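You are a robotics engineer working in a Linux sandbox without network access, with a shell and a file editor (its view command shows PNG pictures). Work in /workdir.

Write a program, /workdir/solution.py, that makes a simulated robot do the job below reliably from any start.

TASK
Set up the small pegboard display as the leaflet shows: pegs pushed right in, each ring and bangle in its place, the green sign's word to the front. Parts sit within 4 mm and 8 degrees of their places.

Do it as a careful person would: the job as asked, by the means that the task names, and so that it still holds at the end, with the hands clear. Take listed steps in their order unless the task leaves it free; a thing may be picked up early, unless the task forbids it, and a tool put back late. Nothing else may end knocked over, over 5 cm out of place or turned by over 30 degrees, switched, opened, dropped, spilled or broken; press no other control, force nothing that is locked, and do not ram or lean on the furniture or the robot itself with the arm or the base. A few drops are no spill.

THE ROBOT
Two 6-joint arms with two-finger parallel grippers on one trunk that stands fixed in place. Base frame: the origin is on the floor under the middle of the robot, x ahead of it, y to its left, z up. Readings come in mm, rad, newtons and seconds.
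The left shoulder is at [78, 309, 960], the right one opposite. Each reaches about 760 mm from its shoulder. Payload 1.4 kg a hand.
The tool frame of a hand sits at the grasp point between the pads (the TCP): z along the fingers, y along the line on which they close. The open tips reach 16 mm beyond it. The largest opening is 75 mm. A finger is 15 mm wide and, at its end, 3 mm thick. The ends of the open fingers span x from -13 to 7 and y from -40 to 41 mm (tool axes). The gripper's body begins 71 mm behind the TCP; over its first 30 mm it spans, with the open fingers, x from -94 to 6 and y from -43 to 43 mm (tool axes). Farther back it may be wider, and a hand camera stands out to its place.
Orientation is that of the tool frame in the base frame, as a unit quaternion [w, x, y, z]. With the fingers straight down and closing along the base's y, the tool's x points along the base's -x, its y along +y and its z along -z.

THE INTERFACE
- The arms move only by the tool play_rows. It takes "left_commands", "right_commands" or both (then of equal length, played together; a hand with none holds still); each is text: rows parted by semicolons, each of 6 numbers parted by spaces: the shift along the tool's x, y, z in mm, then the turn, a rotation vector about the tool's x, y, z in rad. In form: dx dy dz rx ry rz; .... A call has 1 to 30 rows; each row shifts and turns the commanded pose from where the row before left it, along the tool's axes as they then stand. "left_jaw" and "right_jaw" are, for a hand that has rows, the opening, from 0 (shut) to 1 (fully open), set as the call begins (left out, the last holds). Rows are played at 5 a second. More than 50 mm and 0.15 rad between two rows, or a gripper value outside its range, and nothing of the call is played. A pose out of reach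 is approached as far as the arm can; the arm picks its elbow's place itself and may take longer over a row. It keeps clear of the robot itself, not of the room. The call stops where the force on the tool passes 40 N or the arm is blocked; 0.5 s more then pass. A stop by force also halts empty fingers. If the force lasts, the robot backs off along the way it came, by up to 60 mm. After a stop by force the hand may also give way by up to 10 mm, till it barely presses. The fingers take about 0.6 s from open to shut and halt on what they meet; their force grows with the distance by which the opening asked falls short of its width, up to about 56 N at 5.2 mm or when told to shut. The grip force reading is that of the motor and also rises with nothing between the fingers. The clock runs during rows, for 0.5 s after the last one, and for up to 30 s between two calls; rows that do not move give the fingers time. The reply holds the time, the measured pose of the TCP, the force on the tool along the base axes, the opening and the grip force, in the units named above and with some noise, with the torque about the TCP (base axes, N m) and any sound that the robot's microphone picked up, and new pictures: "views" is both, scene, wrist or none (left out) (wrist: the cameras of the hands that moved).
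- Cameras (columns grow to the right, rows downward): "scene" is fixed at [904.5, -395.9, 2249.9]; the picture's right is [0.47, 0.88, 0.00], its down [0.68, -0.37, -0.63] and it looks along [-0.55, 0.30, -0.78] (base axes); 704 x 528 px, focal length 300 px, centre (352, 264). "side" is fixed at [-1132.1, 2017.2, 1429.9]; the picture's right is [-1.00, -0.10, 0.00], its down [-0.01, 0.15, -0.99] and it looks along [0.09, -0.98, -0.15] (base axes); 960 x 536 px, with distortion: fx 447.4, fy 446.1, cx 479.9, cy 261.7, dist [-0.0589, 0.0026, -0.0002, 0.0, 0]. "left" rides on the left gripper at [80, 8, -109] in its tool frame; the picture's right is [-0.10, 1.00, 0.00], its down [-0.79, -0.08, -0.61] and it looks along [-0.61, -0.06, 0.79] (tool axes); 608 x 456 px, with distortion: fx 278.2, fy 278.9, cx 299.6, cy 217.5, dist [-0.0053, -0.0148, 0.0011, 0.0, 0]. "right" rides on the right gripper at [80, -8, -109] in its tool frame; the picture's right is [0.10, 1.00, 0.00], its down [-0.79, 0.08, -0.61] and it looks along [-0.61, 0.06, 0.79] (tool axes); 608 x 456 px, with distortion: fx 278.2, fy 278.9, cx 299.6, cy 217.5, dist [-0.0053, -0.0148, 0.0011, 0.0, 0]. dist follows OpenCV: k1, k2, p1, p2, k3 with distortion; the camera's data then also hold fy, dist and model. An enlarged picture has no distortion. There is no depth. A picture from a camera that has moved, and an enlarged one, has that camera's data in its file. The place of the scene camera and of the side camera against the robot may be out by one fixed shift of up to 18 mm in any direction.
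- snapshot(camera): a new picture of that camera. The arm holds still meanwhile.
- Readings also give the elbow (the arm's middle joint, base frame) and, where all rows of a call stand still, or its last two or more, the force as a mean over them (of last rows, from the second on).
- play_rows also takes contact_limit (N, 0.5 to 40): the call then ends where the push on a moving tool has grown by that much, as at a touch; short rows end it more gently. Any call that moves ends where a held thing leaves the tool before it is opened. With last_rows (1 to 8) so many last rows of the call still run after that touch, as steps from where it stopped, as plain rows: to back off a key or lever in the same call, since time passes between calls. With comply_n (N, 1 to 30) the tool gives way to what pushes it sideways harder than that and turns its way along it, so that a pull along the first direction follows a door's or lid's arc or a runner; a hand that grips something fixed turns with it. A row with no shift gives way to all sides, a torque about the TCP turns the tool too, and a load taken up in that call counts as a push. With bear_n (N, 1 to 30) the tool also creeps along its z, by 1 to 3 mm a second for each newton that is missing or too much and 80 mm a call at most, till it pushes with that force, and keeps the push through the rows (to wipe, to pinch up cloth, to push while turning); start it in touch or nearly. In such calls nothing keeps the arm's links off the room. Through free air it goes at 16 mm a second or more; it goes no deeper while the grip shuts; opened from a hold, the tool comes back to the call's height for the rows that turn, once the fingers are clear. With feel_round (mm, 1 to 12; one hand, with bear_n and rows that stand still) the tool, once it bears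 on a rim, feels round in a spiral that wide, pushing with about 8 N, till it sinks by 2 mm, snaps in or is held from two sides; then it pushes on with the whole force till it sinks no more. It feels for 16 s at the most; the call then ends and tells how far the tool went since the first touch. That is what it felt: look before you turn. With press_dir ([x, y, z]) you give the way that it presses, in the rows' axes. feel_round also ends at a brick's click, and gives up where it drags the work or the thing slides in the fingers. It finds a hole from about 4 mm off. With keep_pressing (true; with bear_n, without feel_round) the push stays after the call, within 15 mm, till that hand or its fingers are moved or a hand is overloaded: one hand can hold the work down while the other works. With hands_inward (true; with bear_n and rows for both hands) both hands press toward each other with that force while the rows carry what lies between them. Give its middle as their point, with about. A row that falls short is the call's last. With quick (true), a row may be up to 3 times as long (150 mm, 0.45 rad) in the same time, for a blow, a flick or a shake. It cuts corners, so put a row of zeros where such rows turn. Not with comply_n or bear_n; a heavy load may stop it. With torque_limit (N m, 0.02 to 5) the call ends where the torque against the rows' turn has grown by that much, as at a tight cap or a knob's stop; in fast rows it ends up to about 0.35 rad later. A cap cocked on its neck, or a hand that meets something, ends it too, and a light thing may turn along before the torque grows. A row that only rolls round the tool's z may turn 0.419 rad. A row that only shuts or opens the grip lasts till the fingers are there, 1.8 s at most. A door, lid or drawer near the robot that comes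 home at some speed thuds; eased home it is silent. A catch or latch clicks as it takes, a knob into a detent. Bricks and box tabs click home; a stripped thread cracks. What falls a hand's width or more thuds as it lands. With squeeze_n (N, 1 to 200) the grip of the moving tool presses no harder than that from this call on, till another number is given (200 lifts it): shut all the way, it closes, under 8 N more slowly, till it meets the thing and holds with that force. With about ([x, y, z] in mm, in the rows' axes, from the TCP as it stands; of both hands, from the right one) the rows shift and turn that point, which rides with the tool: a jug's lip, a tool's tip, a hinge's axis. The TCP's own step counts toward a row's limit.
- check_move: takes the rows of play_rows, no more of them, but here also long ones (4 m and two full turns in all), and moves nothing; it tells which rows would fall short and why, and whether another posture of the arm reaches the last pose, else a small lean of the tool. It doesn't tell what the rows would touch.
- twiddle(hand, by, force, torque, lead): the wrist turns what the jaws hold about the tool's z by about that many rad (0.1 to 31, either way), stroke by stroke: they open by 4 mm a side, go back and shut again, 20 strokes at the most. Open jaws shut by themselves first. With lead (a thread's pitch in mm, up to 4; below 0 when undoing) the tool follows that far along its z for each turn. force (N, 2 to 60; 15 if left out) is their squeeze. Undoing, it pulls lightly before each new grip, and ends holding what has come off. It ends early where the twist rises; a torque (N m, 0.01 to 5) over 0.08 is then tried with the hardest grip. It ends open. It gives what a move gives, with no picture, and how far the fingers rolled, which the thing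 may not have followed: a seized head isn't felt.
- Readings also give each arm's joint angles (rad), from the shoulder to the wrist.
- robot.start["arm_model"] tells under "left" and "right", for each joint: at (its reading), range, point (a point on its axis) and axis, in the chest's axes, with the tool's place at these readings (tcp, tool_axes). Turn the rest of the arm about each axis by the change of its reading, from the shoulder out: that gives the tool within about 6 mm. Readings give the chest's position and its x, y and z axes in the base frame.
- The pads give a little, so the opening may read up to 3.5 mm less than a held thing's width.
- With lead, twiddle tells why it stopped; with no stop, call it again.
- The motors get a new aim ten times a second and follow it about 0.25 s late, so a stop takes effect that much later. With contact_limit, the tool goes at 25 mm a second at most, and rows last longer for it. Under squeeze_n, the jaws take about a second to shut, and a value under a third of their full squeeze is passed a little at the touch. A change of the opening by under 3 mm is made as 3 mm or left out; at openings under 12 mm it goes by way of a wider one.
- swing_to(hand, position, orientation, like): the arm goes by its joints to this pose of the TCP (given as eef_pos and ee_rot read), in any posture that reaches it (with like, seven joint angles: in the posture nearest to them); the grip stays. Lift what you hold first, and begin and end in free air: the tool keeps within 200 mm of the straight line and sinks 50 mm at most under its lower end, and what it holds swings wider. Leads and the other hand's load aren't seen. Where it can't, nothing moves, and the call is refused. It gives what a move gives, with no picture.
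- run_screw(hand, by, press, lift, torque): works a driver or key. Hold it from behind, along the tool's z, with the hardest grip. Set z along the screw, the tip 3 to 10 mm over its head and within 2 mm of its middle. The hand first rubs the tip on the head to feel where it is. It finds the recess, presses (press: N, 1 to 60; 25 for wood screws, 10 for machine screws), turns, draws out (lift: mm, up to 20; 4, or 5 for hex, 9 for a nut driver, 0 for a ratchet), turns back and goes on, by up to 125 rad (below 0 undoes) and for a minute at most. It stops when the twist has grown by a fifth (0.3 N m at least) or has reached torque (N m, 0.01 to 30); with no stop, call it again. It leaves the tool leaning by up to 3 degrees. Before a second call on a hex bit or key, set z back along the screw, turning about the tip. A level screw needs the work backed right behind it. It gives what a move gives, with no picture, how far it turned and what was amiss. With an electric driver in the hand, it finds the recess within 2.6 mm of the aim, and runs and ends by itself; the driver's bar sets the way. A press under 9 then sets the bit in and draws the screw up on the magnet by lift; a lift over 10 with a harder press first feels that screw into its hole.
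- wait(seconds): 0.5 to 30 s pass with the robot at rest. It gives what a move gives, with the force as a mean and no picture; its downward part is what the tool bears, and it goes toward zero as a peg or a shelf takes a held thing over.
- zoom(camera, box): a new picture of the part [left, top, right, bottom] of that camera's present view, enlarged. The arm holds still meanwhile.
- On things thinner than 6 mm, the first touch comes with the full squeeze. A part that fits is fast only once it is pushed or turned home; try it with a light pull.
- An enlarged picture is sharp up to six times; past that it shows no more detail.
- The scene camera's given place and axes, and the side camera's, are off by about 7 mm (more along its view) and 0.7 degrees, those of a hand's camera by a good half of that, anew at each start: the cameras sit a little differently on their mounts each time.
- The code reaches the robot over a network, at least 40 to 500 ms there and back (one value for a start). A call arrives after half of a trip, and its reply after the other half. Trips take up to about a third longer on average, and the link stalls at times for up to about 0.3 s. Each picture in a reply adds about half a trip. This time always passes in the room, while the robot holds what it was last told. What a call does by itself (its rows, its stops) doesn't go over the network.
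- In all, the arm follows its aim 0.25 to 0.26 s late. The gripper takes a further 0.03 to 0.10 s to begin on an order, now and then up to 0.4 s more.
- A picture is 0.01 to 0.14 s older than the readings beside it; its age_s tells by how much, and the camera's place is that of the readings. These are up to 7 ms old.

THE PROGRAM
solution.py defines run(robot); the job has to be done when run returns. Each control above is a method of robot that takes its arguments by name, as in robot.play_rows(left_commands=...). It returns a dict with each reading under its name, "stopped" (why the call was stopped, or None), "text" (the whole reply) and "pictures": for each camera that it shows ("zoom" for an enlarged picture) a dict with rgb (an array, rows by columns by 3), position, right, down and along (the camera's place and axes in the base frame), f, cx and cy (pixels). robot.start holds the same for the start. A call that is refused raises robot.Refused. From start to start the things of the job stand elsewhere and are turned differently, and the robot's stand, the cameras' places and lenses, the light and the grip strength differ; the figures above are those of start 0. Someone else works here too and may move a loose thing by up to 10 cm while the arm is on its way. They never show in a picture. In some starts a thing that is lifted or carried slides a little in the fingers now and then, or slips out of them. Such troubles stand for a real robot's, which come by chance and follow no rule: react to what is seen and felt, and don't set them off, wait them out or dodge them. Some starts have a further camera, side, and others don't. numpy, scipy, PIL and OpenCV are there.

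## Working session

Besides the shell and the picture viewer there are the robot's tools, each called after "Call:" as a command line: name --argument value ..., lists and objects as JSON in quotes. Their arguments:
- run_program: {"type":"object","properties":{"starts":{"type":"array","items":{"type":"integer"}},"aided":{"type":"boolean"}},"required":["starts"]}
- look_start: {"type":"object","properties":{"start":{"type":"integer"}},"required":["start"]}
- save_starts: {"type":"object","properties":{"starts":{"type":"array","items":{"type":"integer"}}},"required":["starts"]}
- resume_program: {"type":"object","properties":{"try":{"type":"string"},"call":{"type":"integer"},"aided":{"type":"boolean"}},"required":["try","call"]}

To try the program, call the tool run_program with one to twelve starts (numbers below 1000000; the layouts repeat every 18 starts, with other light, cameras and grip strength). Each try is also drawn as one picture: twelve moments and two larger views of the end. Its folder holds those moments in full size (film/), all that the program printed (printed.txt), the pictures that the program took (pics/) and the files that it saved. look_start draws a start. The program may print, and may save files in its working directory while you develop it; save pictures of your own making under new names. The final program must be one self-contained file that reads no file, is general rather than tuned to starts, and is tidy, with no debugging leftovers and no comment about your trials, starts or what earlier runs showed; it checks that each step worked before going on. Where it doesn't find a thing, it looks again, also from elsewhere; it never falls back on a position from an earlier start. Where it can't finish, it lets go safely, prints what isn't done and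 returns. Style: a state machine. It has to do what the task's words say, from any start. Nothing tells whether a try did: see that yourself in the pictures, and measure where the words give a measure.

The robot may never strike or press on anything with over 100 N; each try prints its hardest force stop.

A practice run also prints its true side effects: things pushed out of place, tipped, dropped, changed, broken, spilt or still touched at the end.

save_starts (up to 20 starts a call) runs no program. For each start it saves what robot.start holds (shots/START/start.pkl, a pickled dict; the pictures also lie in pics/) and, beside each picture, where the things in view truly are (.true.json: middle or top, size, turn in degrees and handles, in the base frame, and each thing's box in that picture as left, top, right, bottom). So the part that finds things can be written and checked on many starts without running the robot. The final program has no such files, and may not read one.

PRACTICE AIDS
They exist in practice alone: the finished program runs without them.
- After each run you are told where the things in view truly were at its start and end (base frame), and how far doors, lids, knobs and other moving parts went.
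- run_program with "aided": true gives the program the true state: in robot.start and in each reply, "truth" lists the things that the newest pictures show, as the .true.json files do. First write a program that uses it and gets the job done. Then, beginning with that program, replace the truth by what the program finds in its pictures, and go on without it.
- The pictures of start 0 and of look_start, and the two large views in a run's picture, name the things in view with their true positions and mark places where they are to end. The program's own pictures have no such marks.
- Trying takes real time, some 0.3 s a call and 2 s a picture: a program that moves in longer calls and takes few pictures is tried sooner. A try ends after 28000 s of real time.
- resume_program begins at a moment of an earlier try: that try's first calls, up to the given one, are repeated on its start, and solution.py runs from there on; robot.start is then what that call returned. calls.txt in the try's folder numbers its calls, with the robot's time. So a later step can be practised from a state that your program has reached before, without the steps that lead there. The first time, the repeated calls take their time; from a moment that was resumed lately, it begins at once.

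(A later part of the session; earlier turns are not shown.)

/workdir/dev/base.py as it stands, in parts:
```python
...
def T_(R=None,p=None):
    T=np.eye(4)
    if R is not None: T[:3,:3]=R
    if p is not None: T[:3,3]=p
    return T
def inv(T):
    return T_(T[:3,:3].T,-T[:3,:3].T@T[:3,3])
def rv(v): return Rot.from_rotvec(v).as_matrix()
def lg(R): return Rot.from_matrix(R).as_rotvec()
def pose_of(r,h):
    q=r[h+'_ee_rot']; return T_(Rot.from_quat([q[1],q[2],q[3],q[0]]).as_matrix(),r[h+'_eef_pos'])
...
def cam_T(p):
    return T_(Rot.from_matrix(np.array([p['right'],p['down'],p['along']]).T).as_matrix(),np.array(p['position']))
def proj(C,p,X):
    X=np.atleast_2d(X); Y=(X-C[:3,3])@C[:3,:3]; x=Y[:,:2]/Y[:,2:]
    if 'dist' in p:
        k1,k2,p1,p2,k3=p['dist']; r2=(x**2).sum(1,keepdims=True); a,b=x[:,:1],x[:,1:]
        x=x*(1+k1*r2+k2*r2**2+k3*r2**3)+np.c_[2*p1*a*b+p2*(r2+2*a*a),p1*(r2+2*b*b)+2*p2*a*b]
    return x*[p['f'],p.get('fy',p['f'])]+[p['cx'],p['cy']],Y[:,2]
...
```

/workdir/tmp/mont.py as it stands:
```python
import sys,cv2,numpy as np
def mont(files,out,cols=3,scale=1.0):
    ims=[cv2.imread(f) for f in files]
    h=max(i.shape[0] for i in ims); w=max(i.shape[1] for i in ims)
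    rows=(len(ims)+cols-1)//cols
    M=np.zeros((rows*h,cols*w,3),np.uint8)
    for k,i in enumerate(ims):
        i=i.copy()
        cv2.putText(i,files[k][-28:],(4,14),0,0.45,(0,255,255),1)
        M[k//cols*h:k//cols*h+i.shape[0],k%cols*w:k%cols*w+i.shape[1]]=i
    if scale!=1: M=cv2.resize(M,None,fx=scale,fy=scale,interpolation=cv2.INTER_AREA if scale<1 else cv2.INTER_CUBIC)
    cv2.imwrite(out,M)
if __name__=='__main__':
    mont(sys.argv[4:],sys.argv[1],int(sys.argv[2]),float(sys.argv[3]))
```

Call:
run_program --starts '[0,18,36]' --aided true

```text
start 0: the program ran to its end; ended at 194 s after 92 calls; force stops 0; side effects: none; picture: runs/006_start0/film.png
truly, at the start (base frame, mm): display foot middle [670.0, -21.0, 757.0], turned -86.0 degrees; small pegboard middle [653.0, 291.0, 865.0], turned -4.0 degrees; display peg middle [397.0, 30.0, 759.0], turned -82.0 degrees; display peg middle [403.0, -7.0, 759.0], turned -82.0 degrees; display peg middle [408.0, -43.0, 759.0], turned -82.0 degrees; display peg middle [413.0, -79.0, 759.0], turned -82.0 degrees; display peg middle [418.0, -114.0, 759.0], turned -82.0 degrees; display peg middle [423.0, -150.0, 759.0], turned -82.0 degrees; ring shelf middle [494.0, 96.0, 748.0], turned -1.0 degrees; ring cone middle [677.0, -271.0, 764.0], turned 8.0 degrees; wide band ring middle [546.0, -162.0, 744.0], turned -110.0 degrees; ring cone middle [530.0, -71.0, 764.0], turned 106.0 degrees; wide band ring middle [608.0, -239.0, 744.0], turned -110.0 degrees; resin bangle middle [495.0, -332.0, 748.0], turned -93.0 degrees; resin bangle middle [410.0, -230.0, 748.0], turned -90.0 degrees; resin bangle middle [391.0, -342.0, 748.0], turned -113.0 degrees
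truly, at the end (base frame, mm): display foot middle [670.0, -21.0, 757.0], turned -86.0 degrees; small pegboard middle [653.0, 291.0, 865.0], turned -4.0 degrees; display peg middle [397.0, 30.0, 759.0], turned -82.0 degrees; display peg middle [403.0, -7.0, 759.0], turned -82.0 degrees; display peg middle [408.0, -43.0, 759.0], turned -82.0 degrees; display peg middle [413.0, -79.0, 759.0], turned -82.0 degrees; display peg middle [418.0, -114.0, 759.0], turned -82.0 degrees; display peg middle [423.0, -150.0, 759.0], turned -82.0 degrees; ring shelf middle [494.0, 96.0, 748.0], turned -1.0 degrees; ring cone middle [677.0, -271.0, 764.0], turned 8.0 degrees; wide band ring middle [546.0, -162.0, 744.0], turned -110.0 degrees; ring cone middle [530.0, -71.0, 764.0], turned 106.0 degrees; wide band ring middle [608.0, -239.0, 744.0], turned -110.0 degrees; resin bangle middle [495.0, -332.0, 748.0], turned -93.0 degrees; resin bangle middle [410.0, -230.0, 748.0], turned -90.0 degrees; resin bangle middle [391.0, -342.0, 748.0], turned -113.0 degrees
5.1 ] None
35 [ 0.22 -0.03  1.91 -0.05  0.81 -1.76] [ -5.68 -10.5   12.57  -7.04   1.87  10.45] None
37 [ 0.46 -0.01  2.09 -0.04  1.16 -1.54] [ -3.62 -18.55  -0.43  -4.77 -11.81  -6.73] None
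39 [ 0.47  0.16  2.44 -0.65  1.18 -1.64] [ -4.78 -19.63 -11.62  26.36  -8.47   3.97] None
41 [ 0.19  0.06  2.55 -0.74  0.82 -1.67] [  3.49   9.89 -14.22  19.94   6.66   4.24] None
43 [ 0.24 -0.24  2.44 -0.49  0.88 -1.73] [-5.22 10.17  8.66 -9.44 -8.28  7.43] None
45 [ 0.2  -0.28  2.44 -0.5   1.04 -1.13] [  1.38  15.05   0.26   4.82 -10.75  -6.84] None
47 [ 0.42 -0.22  2.37 -0.26  1.27 -0.88] [ -8.87  -9.84   7.94  -5.95 -17.52  -5.29] None
49 [ 0.8  -0.02  2.1   0.04  1.6  -0.84] [ -3.08  -8.32  10.36 -10.26  -8.14  -2.39] None
51 [ 0.75  0.05  2.03  0.08  1.38 -0.01] [  6.09 -12.18   7.95  -0.73   9.95  -3.1 ] None
54 [ 0.54  0.24  1.64 -0.06  1.01  1.45] [  2.1  -13.93   8.34  10.88   9.63  -7.32] None
56 [ 0.4   0.43  2.18 -1.03  0.83  1.58] [  5.16 -15.24  -5.96  11.24  10.61  -6.87] None
58 [ 0.78  0.62  2.25 -1.29  1.41  1.41] [ -5.24 -14.44  -5.84   9.75  -9.94   7.78] None
60 [ 0.83  0.61  2.06 -1.03  1.72  1.85] [ -6.62  -4.83  12.38  -7.65 -10.38  -4.71] None
skip
64 [ 0.96  0.39  2.11 -0.86  1.89 -1.42] [ -4.69  12.58  -9.89  -4.84 -10.41  11.08] None
66 [ 0.33  0.15  2.51 -1.08  0.98 -1.5 ] [ 7.76 10.7  -4.6  10.42 17.04  1.77] None
68 [ 0.08  0.18  2.32 -1.14  0.58 -1.37] [  6.53 -19.17  17.41  11.09   9.88  -4.01] None
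70 [ 0.04  0.31  2.68 -1.15  0.72 -1.89] [ 4.04 -9.87 -1.53 -7.15 -7.22  7.87] None
72 [-0.14 -0.23  2.6  -0.77  0.45 -1.45] [  8.18   2.28  13.3    6.32  13.02 -12.99] None
74 [-0.03  0.16  2.01 -0.17  0.53 -1.48] [ -5.08 -16.15  21.09 -21.21  -6.79  -0.5 ] None
76 [-0.09  0.3   2.05  0.58  0.52 -1.89] [  2.17 -10.43  -5.47  -1.15   1.35   0.94] None
78 [-0.12 -0.04  2.18  1.13  0.6  -1.81] [  0.81   8.74  -6.84  -0.49  -8.03 -13.82] None
80 [-0.17 -0.09  2.14  1.09  0.49 -1.77] [ 5.44  2.89  8.4  10.29 14.07 -4.2 ] None
82 [ 0.02  0.49  1.48  0.27  0.51 -1.86] [ -6.02 -19.16  18.11   7.18  -2.1    9.64] None
84 [ 0.15  0.44  1.28 -0.02  0.43 -1.7 ] [-3.05 13.35 15.48 15.37  7.17 -9.66] None
86 [ 0.24  0.38  1.23  1.28  0.88 -1.64] [-3.25 14.06  3.1  -0.92 -6.73 -5.23] None
88 [ 0.24  0.72  1.04  1.16  0.54 -1.27] [ -5.23 -15.84   7.91   4.47   9.56 -11.99] None
90 [ 0.73  0.47  0.88  0.67  0.94 -1.78] [ -3.99  18.67  -3.16  14.24 -11.3    5.85] None
92 [ 0.93  0.16  1.48  0.86  1.82 -1.31] [ -7.28  14.29 -10.49  -3.96 -11.46 -10.98] None

start 18: the program ran to its end; ended at 118 s after 49 calls; force stops 0; side effects: none; picture: runs/006_start18/film.png
truly, at the start (base frame, mm): display foot middle [670.0, -21.0, 757.0], turned -86.0 degrees; small pegboard middle [653.0, 291.0, 865.0], turned -4.0 degrees; display peg middle [397.0, 30.0, 759.0], turned -82.0 degrees; display peg middle [403.0, -8.0, 759.0], turned -82.0 degrees; display peg middle [408.0, -43.0, 759.0], turned -82.0 degrees; display peg middle [413.0, -79.0, 759.0], turned -82.0 degrees; display peg middle [418.0, -115.0, 759.0], turned -82.0 degrees; display peg middle [423.0, -150.0, 759.0], turned -82.0 degrees; ring shelf middle [494.0, 96.0, 748.0], turned -1.0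 degrees; ring cone middle [677.0, -272.0, 764.0], turned 8.0 degrees; wide band ring middle [546.0, -162.0, 744.0], turned -110.0 degrees; ring cone middle [530.0, -71.0, 764.0], turned 106.0 degrees; wide band ring middle [608.0, -240.0, 744.0], turned -110.0 degrees; resin bangle middle [495.0, -332.0, 748.0], turned -93.0 degrees; resin bangle middle [410.0, -230.0, 748.0], turned -90.0 degrees; resin bangle middle [391.0, -342.0, 748.0], turned -113.0 degrees
truly, at the end (base frame, mm): display foot middle [670.0, -21.0, 757.0], turned -86.0 degrees; small pegboard middle [653.0, 291.0, 865.0], turned -4.0 degrees; display peg middle [397.0, 30.0, 759.0], turned -82.0 degrees; display peg middle [403.0, -8.0, 759.0], turned -82.0 degrees; display peg middle [408.0, -43.0, 759.0], turned -82.0 degrees; display peg middle [413.0, -79.0, 759.0], turned -82.0 degrees; display peg middle [418.0, -115.0, 759.0], turned -82.0 degrees; display peg middle [423.0, -150.0, 759.0], turned -82.0 degrees; ring shelf middle [494.0, 96.0, 748.0], turned -1.0 degrees; ring cone middle [677.0, -272.0, 764.0], turned 8.0 degrees; wide band ring middle [546.0, -162.0, 744.0], turned -110.0 degrees; ring cone middle [530.0, -71.0, 764.0], turned 106.0 degrees; resin bangle middle [495.0, -332.0, 748.0], turned -93.0 degrees; resin bangle middle [410.0, -230.0, 748.0], turned -90.0 degrees; resin bangle middle [391.0, -342.0, 748.0], turned -113.0 degrees; resin bangle middle [503.0, -236.0, 748.0], turned -87.0 degrees
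[[   0.1    -0.79   -0.61   79.24]
 [   1.      0.08    0.06   -7.86]
 [   0.     -0.61    0.79 -109.58]
 [   0.      0.      0.      1.  ]]
3 [ 0.41  0.06  1.38  1.16  0.91 -0.67] [ -2.38   4.45  12.79 -10.72   8.35   4.2 ] None
5 [ 0.53  0.26  1.49  0.82  0.94 -0.79] [ -0.98 -11.55 -10.06  10.66  -3.57   7.58] None
7 [ 0.52  0.16  1.12  1.04  1.34 -1.15] [  1.69  12.93   9.95  -5.89 -12.74   4.75] None
9 [ 0.81  0.41  0.99  1.16  1.28 -0.5 ] [-208.03 -191.18   97.03  -89.64   49.52 -469.36] None
11 [ 0.73  0.5   0.88  1.09  1.28 -0.34] [-133.25 -273.89  207.74  -24.7    46.83 -630.52] None
13 [ 0.93  0.16  1.48  0.86  1.82 -1.31] [-281.28 -360.71  399.51 -364.96 -125.46 -734.98] None
15 [ 0.46 -0.01  2.09 -0.04  1.16 -1.54] [  34.38  -91.55 -288.43  489.23  253.19 -515.73] None
17 [ 0.22 -0.03  1.91 -0.05  0.81 -1.76] [ 269.32  -71.5  -135.43  503.96  591.87 -296.55] None
19 [ 0.2  -0.14  2.26 -0.07  0.93 -1.49] [ 226.89 -164.37 -109.48  484.57  574.88 -207.9 ] None
21 [ 0.42 -0.22  2.37 -0.26  1.27 -0.88] [ 230.13  -84.84  -84.06  417.05  534.48 -236.29] None
skip
skip
skip
skip
skip
skip
skip
skip
skip
skip
skip
skip
skip
skip
skip
skip
skip
skip
23 [ 0.34  0.53  1.24  0.48  1.17 -0.36] [  98.75  -97.14   74.77  197.72  519.11 -159.03] None
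25 [ 0.07  0.56  1.15  0.45  0.93 -0.6 ] [ 120.59 -159.8    -8.21  311.92  531.62 -227.11] None
27 [ 0.24  0.38  1.23  1.28  0.88 -1.64] [198.75 -72.94  -3.9  107.08 556.27 267.77] None
29 [ 0.24  0.72  1.04  1.16  0.54 -1.27] [  47.77 -233.84  219.91   13.47  523.56  128.01] None
31 [ 0.73  0.47  0.88  0.67  0.94 -1.78] [-45.99 154.67  70.84 376.24 353.7  152.85] None
33 [ 0.15  0.44  1.28 -0.02  0.43 -1.7 ] [ -34.05 -159.65   64.48  876.37  578.17 -351.66] None
35 [ 0.02  0.49  1.48  0.27  0.51 -1.86] [-158.02 -404.16  236.11  689.18  594.9  -188.36] None
37 [-0.12 -0.04  2.18  1.13  0.6  -1.81] [  56.81 -366.26 -231.84  394.51  600.97  457.18] None
skip
skip
skip
40 [ 0.04  0.31  2.68 -1.15  0.72 -1.89] [-279.96 -716.87 -401.53 2058.85  526.78 -154.13] None
44 [ 0.54  0.24  1.64 -0.06  1.01  1.45] [-369.9   448.07 -508.66  943.88  215.63  100.68] None
46 [0.77 0.51 1.2  0.78 1.54 1.81] [-455.91  506.55 -509.89  626.82 -144.7   127.82] None
49 [ 0.83  0.61  2.06 -1.03  1.72  1.85] [-426.62  -41.83  -64.62 1067.35  -88.38  207.29] None
skip
skip

start 36: the program ran to its end; ended at 28 s after 10 calls; force stops 0; side effects: none; picture: runs/006_start36/film.png
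truly, at the start (base frame, mm): display foot middle [670.0, -21.0, 757.0], turned -86.0 degrees; small pegboard middle [653.0, 291.0, 865.0], turned -4.0 degrees; display peg middle [397.0, 30.0, 759.0], turned -82.0 degrees; display peg middle [403.0, -8.0, 759.0], turned -82.0 degrees; display peg middle [408.0, -43.0, 759.0], turned -82.0 degrees; display peg middle [413.0, -79.0, 759.0], turned -82.0 degrees; display peg middle [418.0, -115.0, 759.0], turned -82.0 degrees; display peg middle [423.0, -150.0, 759.0], turned -82.0 degrees; ring shelf middle [494.0, 96.0, 748.0], turned -1.0 degrees; ring cone middle [677.0, -272.0, 764.0], turned 8.0 degrees; wide band ring middle [546.0, -162.0, 744.0], turned -110.0 degrees; ring cone middle [530.0, -71.0, 764.0], turned 106.0 degrees; wide band ring middle [608.0, -240.0, 744.0], turned -110.0 degrees; resin bangle middle [495.0, -332.0, 748.0], turned -93.0 degrees; resin bangle middle [410.0, -230.0, 748.0], turned -90.0 degrees; resin bangle middle [391.0, -342.0, 748.0], turned -113.0 degrees
truly, at the end (base frame, mm): display foot middle [670.0, -21.0, 757.0], turned -86.0 degrees; small pegboard middle [653.0, 291.0, 865.0], turned -4.0 degrees; display peg middle [397.0, 30.0, 759.0], turned -82.0 degrees; display peg middle [403.0, -8.0, 759.0], turned -82.0 degrees; display peg middle [408.0, -43.0, 759.0], turned -82.0 degrees; display peg middle [413.0, -79.0, 759.0], turned -82.0 degrees; display peg middle [418.0, -115.0, 759.0], turned -82.0 degrees; display peg middle [423.0, -150.0, 759.0], turned -82.0 degrees; ring shelf middle [494.0, 96.0, 748.0], turned -1.0 degrees; ring cone middle [677.0, -272.0, 764.0], turned 8.0 degrees; wide band ring middle [546.0, -162.0, 744.0], turned -110.0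 degrees; ring cone middle [530.0, -71.0, 764.0], turned 106.0 degrees; wide band ring middle [608.0, -240.0, 744.0], turned -110.0 degrees; resin bangle middle [495.0, -332.0, 748.0], turned -93.0 degrees; resin bangle middle [410.0, -230.0, 748.0], turned -90.0 degrees; resin bangle middle [391.0, -342.0, 748.0], turned -113.0 degrees
[[   0.1    -0.79   -0.61   80.02]
 [   1.      0.08    0.06   -7.66]
 [  -0.     -0.61    0.79 -110.68]
 [   0.      0.      0.      1.  ]]
3 [ 0.41  0.06  1.38  1.16  0.91 -0.67] [-4.38  0.45  5.79 -6.72  6.35 11.2 ] None
5 [ 0.53  0.26  1.49  0.82  0.94 -0.79] [-46.98 -79.55 -38.06 117.66 -15.57  45.58] None
7 [ 0.52  0.16  1.12  1.04  1.34 -1.15] [ -45.31   26.93 -195.05  187.11  -10.74   37.75] None
skip
skip
skip
skip
skip
skip
skip
skip
skip
skip
skip
skip
skip
skip
skip
skip
skip
skip
skip
skip
skip
skip
skip
skip
skip
skip
skip
skip
skip
skip
skip
skip
skip
skip
skip
skip
skip
skip
10 [ 0.04  0.31  2.68 -1.15  0.72 -1.89] [ -75.96 -262.87   80.47  234.85   -9.22   11.87] None
skip
skip
skip
```

```bash
cd /workdir; python3 -c "
import pickle
for s,ns in ((18,[8,9,11]),(36,[4,5,7])):
    L=pickle.load(open(f'runs/006_start{s}/log.pkl','rb'))
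    for n in ns:
        print(s,n,L[n]['name'],str(L[n]['kw'])[:200]); print('\n'.join(l for l in L[n]['r']['text'].split('\n') if not l.startswith('left') and not l.startswith('chest'))); print(L[n]['cmd']['right'][:3,3], [k for k in L[n]['r']])
"; python3 tmp/mont.py tmp/m.png 5 0.55 $(ls runs/006_start0/pics/*zoom.png | head -20)
```

```text
18 8 play_rows {'right_commands': '-6.280 7.071 7.363 -0.02466 -0.00834 0.03441; -6.048 7.342 7.353 -0.02498 -0.00703 0.03427; -5.803 7.604 7.343 -0.02523 -0.00571 0.03413; -5.544 7.854 7.333 -0.02541 -0.00437 0.034
clock: 21.8
right_eef_pos: [429.6, -43.0, 1145.4]
right_ee_rot: [-0.384, 0.682, -0.621, -0.041]
right_force: [-3.5, -3.1, -5.1]
right_wrist_torque: [0.04, -0.1, -0.02]
right_finger_gap: 75.0
right_gripper_force: 0.1
right_joint angles: [0.597, 0.222, 0.0, 1.087, 1.068, 1.33, -0.969]
right_elbow: [124.9, -255.9, 1218.0]
right hand out of reach, approached as far as the arm can: row 5 (row 5: the arm would meet the other arm; short by 7.0 mm and 0.035 rad)
right joints allow a turn about the tool's z of: [0.0, -0.524]
[ 356.67915102   48.22677643 1080.51580467] ['stopped', 'text', 'clock', 'left_eef_pos', 'left_ee_rot', 'left_force', 'left_wrist_torque', 'left_finger_gap', 'left_gripper_force', 'left_joint angles', 'left_elbow', 'right_eef_pos', 'right_ee_rot', 'right_force', 'right_wrist_torque', 'right_finger_gap', 'right_gripper_force', 'right_joint angles', 'right_elbow', 'right hand out of reach, approached as far as the arm can', "right joints allow a turn about the tool's z of", 'chest position', 'chest axes', 'truth', 'pics']
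18 9 zoom {'camera': 'right', 'box': [160, 0, 384, 195]}
2.29 times; it has an f, cx and cy of its own
[ 356.67915102   48.22677643 1080.51580467] ['stopped', 'text', '2.29 times; it has an f, cx and cy of its own', 'truth', 'pics']
18 11 zoom {'camera': 'right', 'box': [160, 0, 385, 195]}
2.29 times; it has an f, cx and cy of its own
[ 402.25956721   52.39338065 1087.10203213] ['stopped', 'text', '2.29 times; it has an f, cx and cy of its own', 'truth', 'pics']
36 4 play_rows {'right_commands': '0.152 -5.435 13.622 -0.00773 0.00163 -0.02736; 0.511 -5.016 13.783 -0.00778 0.00150 -0.02737; 0.857 -4.573 13.920 -0.00779 0.00131 -0.02737; 1.184 -4.116 14.036 -0.00780 0.00113 -0
clock: 13.5
right_eef_pos: [384.7, -41.4, 1058.5]
right_ee_rot: [0.303, -0.597, 0.692, 0.271]
right_force: [0.5, 0.2, 3.1]
right_wrist_torque: [-0.02, 0.08, -0.03]
right_finger_gap: 75.1
right_gripper_force: 0.1
right_joint angles: [0.485, 0.176, 0.0, 1.456, 0.941, 0.92, -0.742]
right_elbow: [118.9, -269.1, 1220.1]
right hand out of reach, approached as far as the arm can: row 6 (row 6: the arm would meet the other arm; short by 11.0 mm and 0.017 rad)
right joints allow a turn about the tool's z of: [0.0, -0.524]
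[ 396.97387834  -16.33170474 1023.43713509] ['stopped', 'text', 'clock', 'left_eef_pos', 'left_ee_rot', 'left_force', 'left_wrist_torque', 'left_finger_gap', 'left_gripper_force', 'left_joint angles', 'left_elbow', 'right_eef_pos', 'right_ee_rot', 'right_force', 'right_wrist_torque', 'right_finger_gap', 'right_gripper_force', 'right_joint angles', 'right_elbow', 'right hand out of reach, approached as far as the arm can', "right joints allow a turn about the tool's z of", 'chest position', 'chest axes', 'truth', 'pics']
36 5 zoom {'camera': 'right', 'box': [66, 25, 272, 207]}
2.41 times; it has an f, cx and cy of its own
[ 396.97387834  -16.33170474 1023.43713509] ['stopped', 'text', '2.41 times; it has an f, cx and cy of its own', 'truth', 'pics']
36 7 zoom {'camera': 'right', 'box': [209, 28, 410, 205]}
2.54 times; it has an f, cx and cy of its own
[ 448.27898861  -80.34083141 1169.775852  ] ['stopped', 'text', '2.54 times; it has an f, cx and cy of its own', 'truth', 'pics']
```

View /workdir/tmp/m.png

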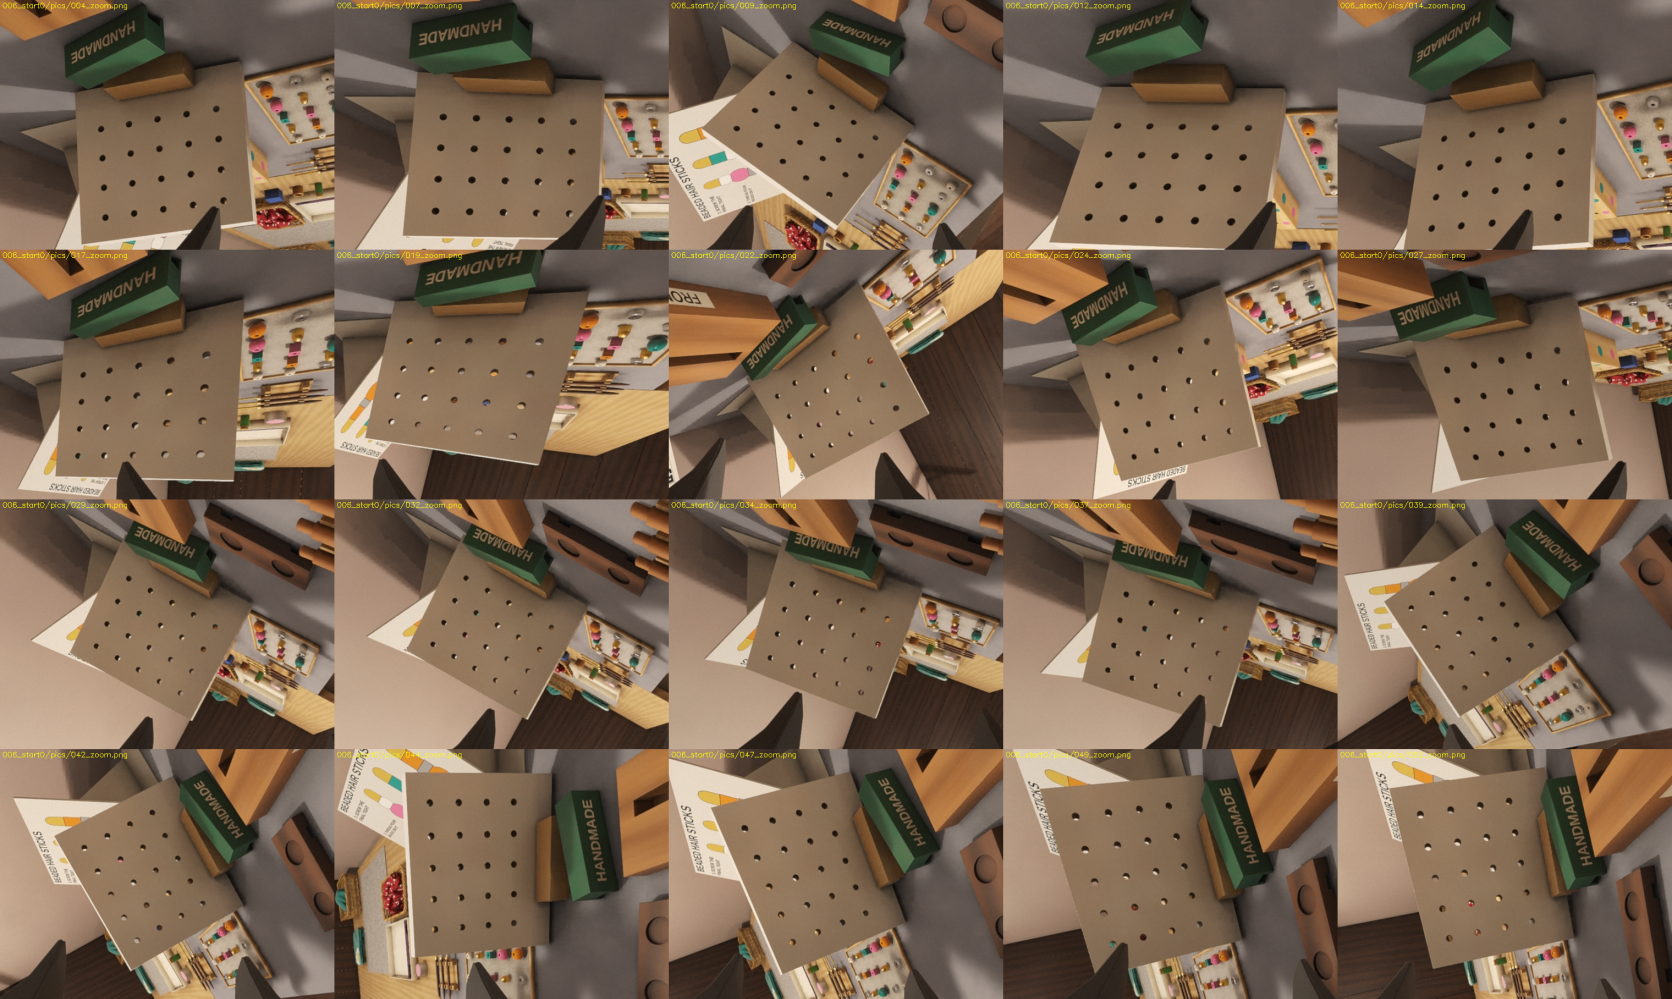

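```bash
cd /workdir; cat > tmp/cal1.py <<'E'
import sys; sys.path.insert(0,'/workdir/dev')
from base import *
import cv2,json,glob
from scipy.optimize import least_squares
from scipy.spatial import cKDTree
def blobs(im,rad):
    k=int(rad*5)|1
    bg=cv2.medianBlur(im,max(k,5)).astype(np.float32)
    d=np.abs(cv2.GaussianBlur(im.astype(np.float32),(0,0),0.8)-bg).max(2)/(bg.max(2)+10)
    m=(d>0.22).astype(np.uint8); m=cv2.morphologyEx(m,cv2.MORPH_CLOSE,np.ones((3,3),np.uint8))
    cs,_=cv2.findContours(m,cv2.RETR_LIST,cv2.CHAIN_APPROX_NONE); out=[]
    for c in cs:
        h=cv2.convexHull(c); a=cv2.contourArea(h)
        if 0.25*np.pi*rad**2<a<2.2*np.pi*rad**2:
            M=cv2.moments(h); (x,y),(w,hh),_=cv2.minAreaRect(h)
            if max(w,hh)<2.8*min(w,hh): out.append((M['m10']/M['m00'],M['m01']/M['m00']))
    return np.array(out)
def grid(P=45): return np.array([[ (i-2)*P,-9,(j-1.5)*P+14] for j in range(4) for i in range(5)],float)
def measure(run,P=45):
    L=pickle.load(open(run+'/log.pkl','rb')); tr={t['name']:t for t in L[0]['r']['truth']}
    B=T_(rv([0,0,np.radians(tr['small pegboard']['yaw'])]),np.array(tr['small pegboard']['centre'])+[0,0,.5])
    G=grid(P)@B[:3,:3].T+B[:3,3]; out=[]
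    files=sorted(glob.glob(run+'/pics/*_zoom.png')); Z=[e for e in L if e['name']=='zoom']
    for e,f in zip(Z,files):
        p=e['r']['pics']['zoom']; C=cam_T(p); im=cv2.imread(f); uv,z=proj(C,p,G)
        bl=blobs(im,5*p['f']/z.mean())
        if len(bl)<12: continue
        tree=cKDTree(bl); best=None
        sp=np.linalg.norm(uv[7]-uv[8])
        for c in bl:
            for a in np.radians(np.arange(-8,9,2)):
                R=np.array([[np.cos(a),-np.sin(a)],[np.sin(a),np.cos(a)]])
                w=(uv-uv[7])@R.T+c; d,i=tree.query(w); s=np.minimum(d/sp,0.3).sum()
                if best is None or s<best[0]: best=(s,w)
        w=best[1]
        for th in(0.3,0.15,0.04,0.025):
            d,i=tree.query(w); ok=d<th*sp
            if ok.sum()<8: break
            f_=lambda x:(proj(C@T_(rv(x[3:]),x[:3]),p,G[ok])[0]-bl[i[ok]]).ravel()
            s=least_squares(f_,np.zeros(6),loss='soft_l1',f_scale=0.5,x_scale=[1,1,1,.003,.003,.003]); Ct=C@T_(rv(s.x[3:]),s.x[:3]); w=proj(Ct,p,G)[0]
        if ok.sum()<15: continue
        prev=L[e['n']-1]['r']; h=e['kw']['camera']
        out.append(dict(f=f,p=p,C=C,Ct=Ct,q=np.array(prev[h+'_joint angles'])[J],T=pose_of(prev,h),G=G[ok],uv=bl[i[ok]],rms=np.sqrt(np.mean(s.fun**2)),n=e['n']))
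    return L,B,out
if __name__=='__main__':
    run=sys.argv[1]; L,B,out=measure(run)
    for o in out:
        Tt=o['Ct']@inv(o['C'])@o['T']
        print(o['n'],len(o['G']),'%.2f'%o['rms'],o['q'],'cam',o['Ct'][:3,3]-o['C'][:3,3],'tcp',Tt[:3,3]-o['T'][:3,3],'rot base',np.degrees(lg(Tt[:3,:3]@o['T'][:3,:3].T)),'tool',np.degrees(lg(o['T'][:3,:3].T@Tt[:3,:3])))
    pickle.dump((L[0]['r'],B,out),open(run+'/meas.pkl','wb'))
    o=out[1]; im=cv2.imread(o['f']); 
    xs,zs=np.meshgrid(np.arange(-150,150,.25),np.arange(140,-140,-.25))
    X=np.c_[xs.ravel(),np.full(xs.size,-9),zs.ravel()]@B[:3,:3].T+B[:3,3]
    uv=proj(o['Ct'],o['p'],X)[0].reshape(*xs.shape,2).astype(np.float32)
    w=cv2.remap(im,uv[...,0],uv[...,1],cv2.INTER_CUBIC); cv2.rectangle(w,(80,90),(1120,1030),(0,255,0),1); cv2.imwrite('tmp/m.png',w)
E
python3 tmp/cal1.py runs/006_start0
```

```text
3 20 0.10 [ 0.4   0.05  1.39  1.15  0.92 -0.66] cam [ 3.75 -8.58 -3.9 ] tcp [ 2.09 -8.54 -6.15] rot base [0.05 4.97 0.05] tool [-3.22  1.32  3.55]
5 20 0.16 [ 0.53  0.25  1.49  0.84  0.93 -0.79] cam [  4.34 -10.61  -5.76] tcp [  2.81 -10.81  -7.43] rot base [-0.65  4.98  0.02] tool [-3.34  1.01  3.61]
7 20 0.09 [ 0.52  0.17  1.12  1.04  1.33 -1.15] cam [  6.56  -4.73 -12.96] tcp [  0.63  -4.97 -15.99] rot base [-0.67  4.92  0.93] tool [-4.72 -0.    1.8 ]
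9 20 0.07 [ 0.81  0.39  1.01  1.15  1.29 -0.5 ] cam [  9.38 -13.79  -5.36] tcp [  5.4  -15.29 -11.45] rot base [-2.06  4.51  0.23] tool [-3.45  2.91  2.07]
11 19 0.10 [ 0.74  0.48  0.9   1.09  1.29 -0.35] cam [  7.61 -12.32  -5.13] tcp [  3.19 -12.88 -12.41] rot base [-1.82  4.63  0.75] tool [-3.2   3.44  1.79]
13 20 0.29 [ 0.34  0.52  1.23  0.5   1.17 -0.36] cam [ 4.56 -8.24 -5.83] tcp [  2.37  -6.8  -12.96] rot base [-0.12  4.95  1.03] tool [-3.11  3.22  2.35]
15 19 0.38 [ 0.08  0.55  1.16  0.46  0.94 -0.59] cam [ 4.77 -3.63 -5.76] tcp [  3.68  -2.32 -10.24] rot base [1.02 5.04 1.23] tool [-3.56  2.09  3.31]
17 17 0.21 [ 0.09  0.56  1.58  0.35  0.59 -0.23] cam [ 2.34 -7.94 -5.15] tcp [ 3.22 -8.27 -7.72] rot base [1.89 4.77 0.03] tool [-2.12  0.96  4.58]
19 19 0.20 [ 0.06  0.01  1.96  0.61  0.5  -0.68] cam [ 3.3  -3.74 -4.39] tcp [ 4.34 -4.22 -3.83] rot base [1.85 4.69 0.53] tool [-2.61 -0.07  4.35]
21 20 0.18 [ 0.06 -0.33  2.44  0.62  0.43 -0.96] cam [ 3.16 -2.32 -5.15] tcp [ 5.36 -3.4  -2.36] rot base [1.99 4.47 0.16] tool [-2.13 -1.11  4.27]
23 19 0.34 [-0.04 -0.32  2.46  0.31  0.61 -1.34] cam [-3.08  4.75 -7.8 ] tcp [-2.49  4.45 -4.26] rot base [1.89 4.43 0.06] tool [-1.98 -0.91  4.3 ]
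25 19 0.38 [-0.06 -0.26  2.46  0.29  0.6  -1.4 ] cam [-5.39  5.55 -6.71] tcp [-4.39  5.28 -3.01] rot base [ 1.89  4.37 -0.19] tool [-1.76 -0.9   4.34]
27 16 0.27 [-0.    0.02  2.3   0.11  0.59 -1.16] cam [ 1.49 -1.01 -5.59] tcp [ 2.34 -1.43 -3.28] rot base [1.61 4.6  0.24] tool [-2.26 -0.52  4.3 ]
29 18 0.41 [ 0.14 -0.01  2.4   0.06  0.64 -1.13] cam [-3.88 -1.11 -8.68] tcp [-2.   -1.41 -6.43] rot base [ 1.15  4.75 -0.33] tool [-1.94 -0.4   4.48]
31 20 0.18 [ 0.1  -0.18  2.01 -0.    0.86 -1.18] cam [  4.33   0.39 -18.34] tcp [  2.1    0.82 -18.89] rot base [0.59 4.85 1.4 ] tool [-3.54 -0.31  3.64]
33 19 0.17 [ 0.2  -0.15  2.25 -0.07  0.92 -1.48] cam [  6.55  -3.65 -19.85] tcp [  2.91  -3.33 -18.68] rot base [0.71 4.76 0.9 ] tool [-3.1  -1.25  3.58]
35 20 0.14 [ 0.21 -0.04  1.92 -0.06  0.81 -1.75] cam [ 12.15  -3.69 -19.43] tcp [  6.64  -4.06 -18.87] rot base [-0.19  4.84  1.33] tool [-2.82 -2.02  3.63]
37 20 0.17 [ 0.45 -0.03  2.09 -0.04  1.15 -1.54] cam [  9.29  -4.71 -18.74] tcp [  4.18  -5.24 -20.33] rot base [-0.78  4.62  0.95] tool [-3.81 -1.32  2.57]
39 17 0.21 [ 0.46  0.14  2.43 -0.62  1.17 -1.64] cam [  9.79  -3.35 -20.86] tcp [  4.76  -3.91 -22.56] rot base [-0.77  4.68  0.75] tool [-3.68 -1.49  2.71]
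41 18 0.28 [ 0.2   0.07  2.54 -0.72  0.82 -1.66] cam [  7.79   0.04 -22.35] tcp [  3.2    0.01 -20.96] rot base [0.3  4.82 1.12] tool [-2.71 -1.7   3.8 ]
43 20 0.18 [ 0.23 -0.23  2.44 -0.5   0.88 -1.73] cam [ 13.13  -2.24 -21.63] tcp [  7.58  -2.44 -22.07] rot base [-0.29  4.75  1.45] tool [-2.93 -2.03  3.47]
45 19 0.24 [ 0.2  -0.26  2.44 -0.5   1.03 -1.14] cam [  8.26  -0.21 -20.2 ] tcp [  5.73   0.71 -22.79] rot base [-0.08  4.67  1.73] tool [-4.01 -0.16  2.95]
47 20 0.26 [ 0.41 -0.23  2.38 -0.27  1.25 -0.89] cam [  6.65  -5.46 -14.47] tcp [  4.99  -4.35 -19.75] rot base [-0.8   4.55  1.21] tool [-4.08  1.4   2.06]
49 20 0.18 [ 0.79 -0.03  2.11  0.03  1.59 -0.85] cam [ 10.97  -8.9  -10.75] tcp [  6.84  -9.05 -18.61] rot base [-2.31  4.21  1.13] tool [-4.57  1.79  0.53]
51 17 0.08 [ 0.76  0.03  2.04  0.08  1.39 -0.01] cam [  8.88 -15.22  -8.1 ] tcp [  6.23 -13.24 -17.81] rot base [-2.1   4.25  1.44] tool [-2.03  4.35  1.21]
54 19 0.07 [ 0.54  0.23  1.65 -0.04  1.02  1.44] cam [ 12.85 -12.76 -10.58] tcp [  9.08  -9.87 -21.46] rot base [-1.7   4.38  1.75] tool [3.49 2.38 2.7 ]
56 20 0.10 [ 0.4   0.42  2.17 -1.02  0.84  1.57] cam [ 16.09 -12.26 -10.55] tcp [ 13.87  -8.16 -21.31] rot base [-1.57  4.34  1.98] tool [3.26 1.99 3.25]
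58 19 0.10 [ 0.77  0.6   2.25 -1.28  1.4   1.42] cam [ 17.78 -14.39 -17.42] tcp [ 17.13  -9.59 -27.48] rot base [-3.04  3.45  1.85] tool [4.15 2.51 1.  ]
60 18 0.08 [ 0.83  0.61  2.07 -1.04  1.71  1.84] cam [ 18.96 -11.22 -22.38] tcp [ 17.17  -8.36 -30.57] rot base [-3.25  3.3   1.86] tool [ 4.93  0.57 -0.53]
64 20 0.13 [ 0.95  0.4   2.1  -0.87  1.88 -1.41] cam [ 20.6   -2.72 -14.63] tcp [ 16.12  -2.19 -24.94] rot base [-3.69  2.97  1.76] tool [-4.79 -1.01 -1.27]
66 19 0.26 [ 0.34  0.16  2.5  -1.07  0.99 -1.49] cam [ 15.17  -1.35 -20.18] tcp [ 10.28  -1.47 -22.92] rot base [-1.16  4.76  1.86] tool [-3.98 -1.56  3.03]
68 20 0.27 [ 0.08  0.16  2.34 -1.13  0.59 -1.37] cam [ 13.42  -0.4  -22.97] tcp [  9.48  -1.03 -22.17] rot base [-0.36  4.63  1.87] tool [-2.58 -1.35  4.07]
70 16 0.35 [ 0.05  0.3   2.68 -1.16  0.71 -1.89] cam [  5.97   3.35 -20.01] tcp [  1.07   3.8  -18.13] rot base [0.76 4.75 0.82] tool [-2.07 -1.77  4.05]
72 19 0.21 [-0.13 -0.23  2.61 -0.76  0.47 -1.47] cam [  7.33   1.51 -26.51] tcp [  4.09   1.27 -22.28] rot base [1.55 4.54 1.43] tool [-1.48 -1.33  4.6 ]
74 18 0.31 [-0.04  0.15  2.03 -0.19  0.52 -1.48] cam [  2.08  -4.11 -21.99] tcp [  0.84  -4.44 -16.79] rot base [1.87 4.6  0.74] tool [-1.37 -1.25  4.67]
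76 16 0.38 [-0.08  0.29  2.05  0.58  0.52 -1.89] cam [ 5.02 -0.98 -8.79] tcp [ 5.6  -1.14 -0.78] rot base [ 2.71  4.27 -0.11] tool [-0.9  -2.67  4.21]
78 20 0.43 [-0.12 -0.03  2.18  1.13  0.59 -1.83] cam [-0.65  3.89 -3.13] tcp [3.27 3.8  3.72] rot base [ 2.65  3.55 -1.47] tool [-0.53 -2.59  3.84]
80 20 0.40 [-0.17 -0.09  2.15  1.1   0.5  -1.78] cam [-1.84  4.72 -2.08] tcp [2.08 3.92 4.41] rot base [ 2.76  3.81 -1.2 ] tool [-0.57 -2.28  4.25]
82 20 0.28 [ 0.01  0.47  1.5   0.27  0.51 -1.85] cam [  1.48  -4.73 -17.81] tcp [ -0.27  -4.44 -11.4 ] rot base [1.66 4.87 0.24] tool [-0.92 -1.57  4.82]
84 20 0.13 [ 0.14  0.46  1.29 -0.    0.44 -1.71] cam [ 13.75  -5.17 -20.95] tcp [  8.93  -6.6  -17.1 ] rot base [-0.22  5.11  1.63] tool [-1.72 -1.95  4.7 ]
86 20 0.17 [ 0.23  0.39  1.23  1.28  0.87 -1.64] cam [ -2.96  -5.23 -11.38] tcp [-3.22 -3.73 -5.38] rot base [ 1.34  4.88 -1.17] tool [-2.14 -2.23  4.17]
88 17 0.20 [ 0.24  0.7   1.05  1.16  0.55 -1.28] cam [ 0.36 -7.4  -5.05] tcp [ 3.46 -7.42 -0.97] rot base [ 1.08  4.93 -0.79] tool [-1.79 -1.53  4.53]
92 15 0.08 [ 0.92  0.17  1.47  0.86  1.8  -1.32] cam [13.88 -8.02 30.34] tcp [  5.82 -11.76  26.02] rot base [-2.27  4.31  0.5 ] tool [-4.83 -0.75 -0.2 ]
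```

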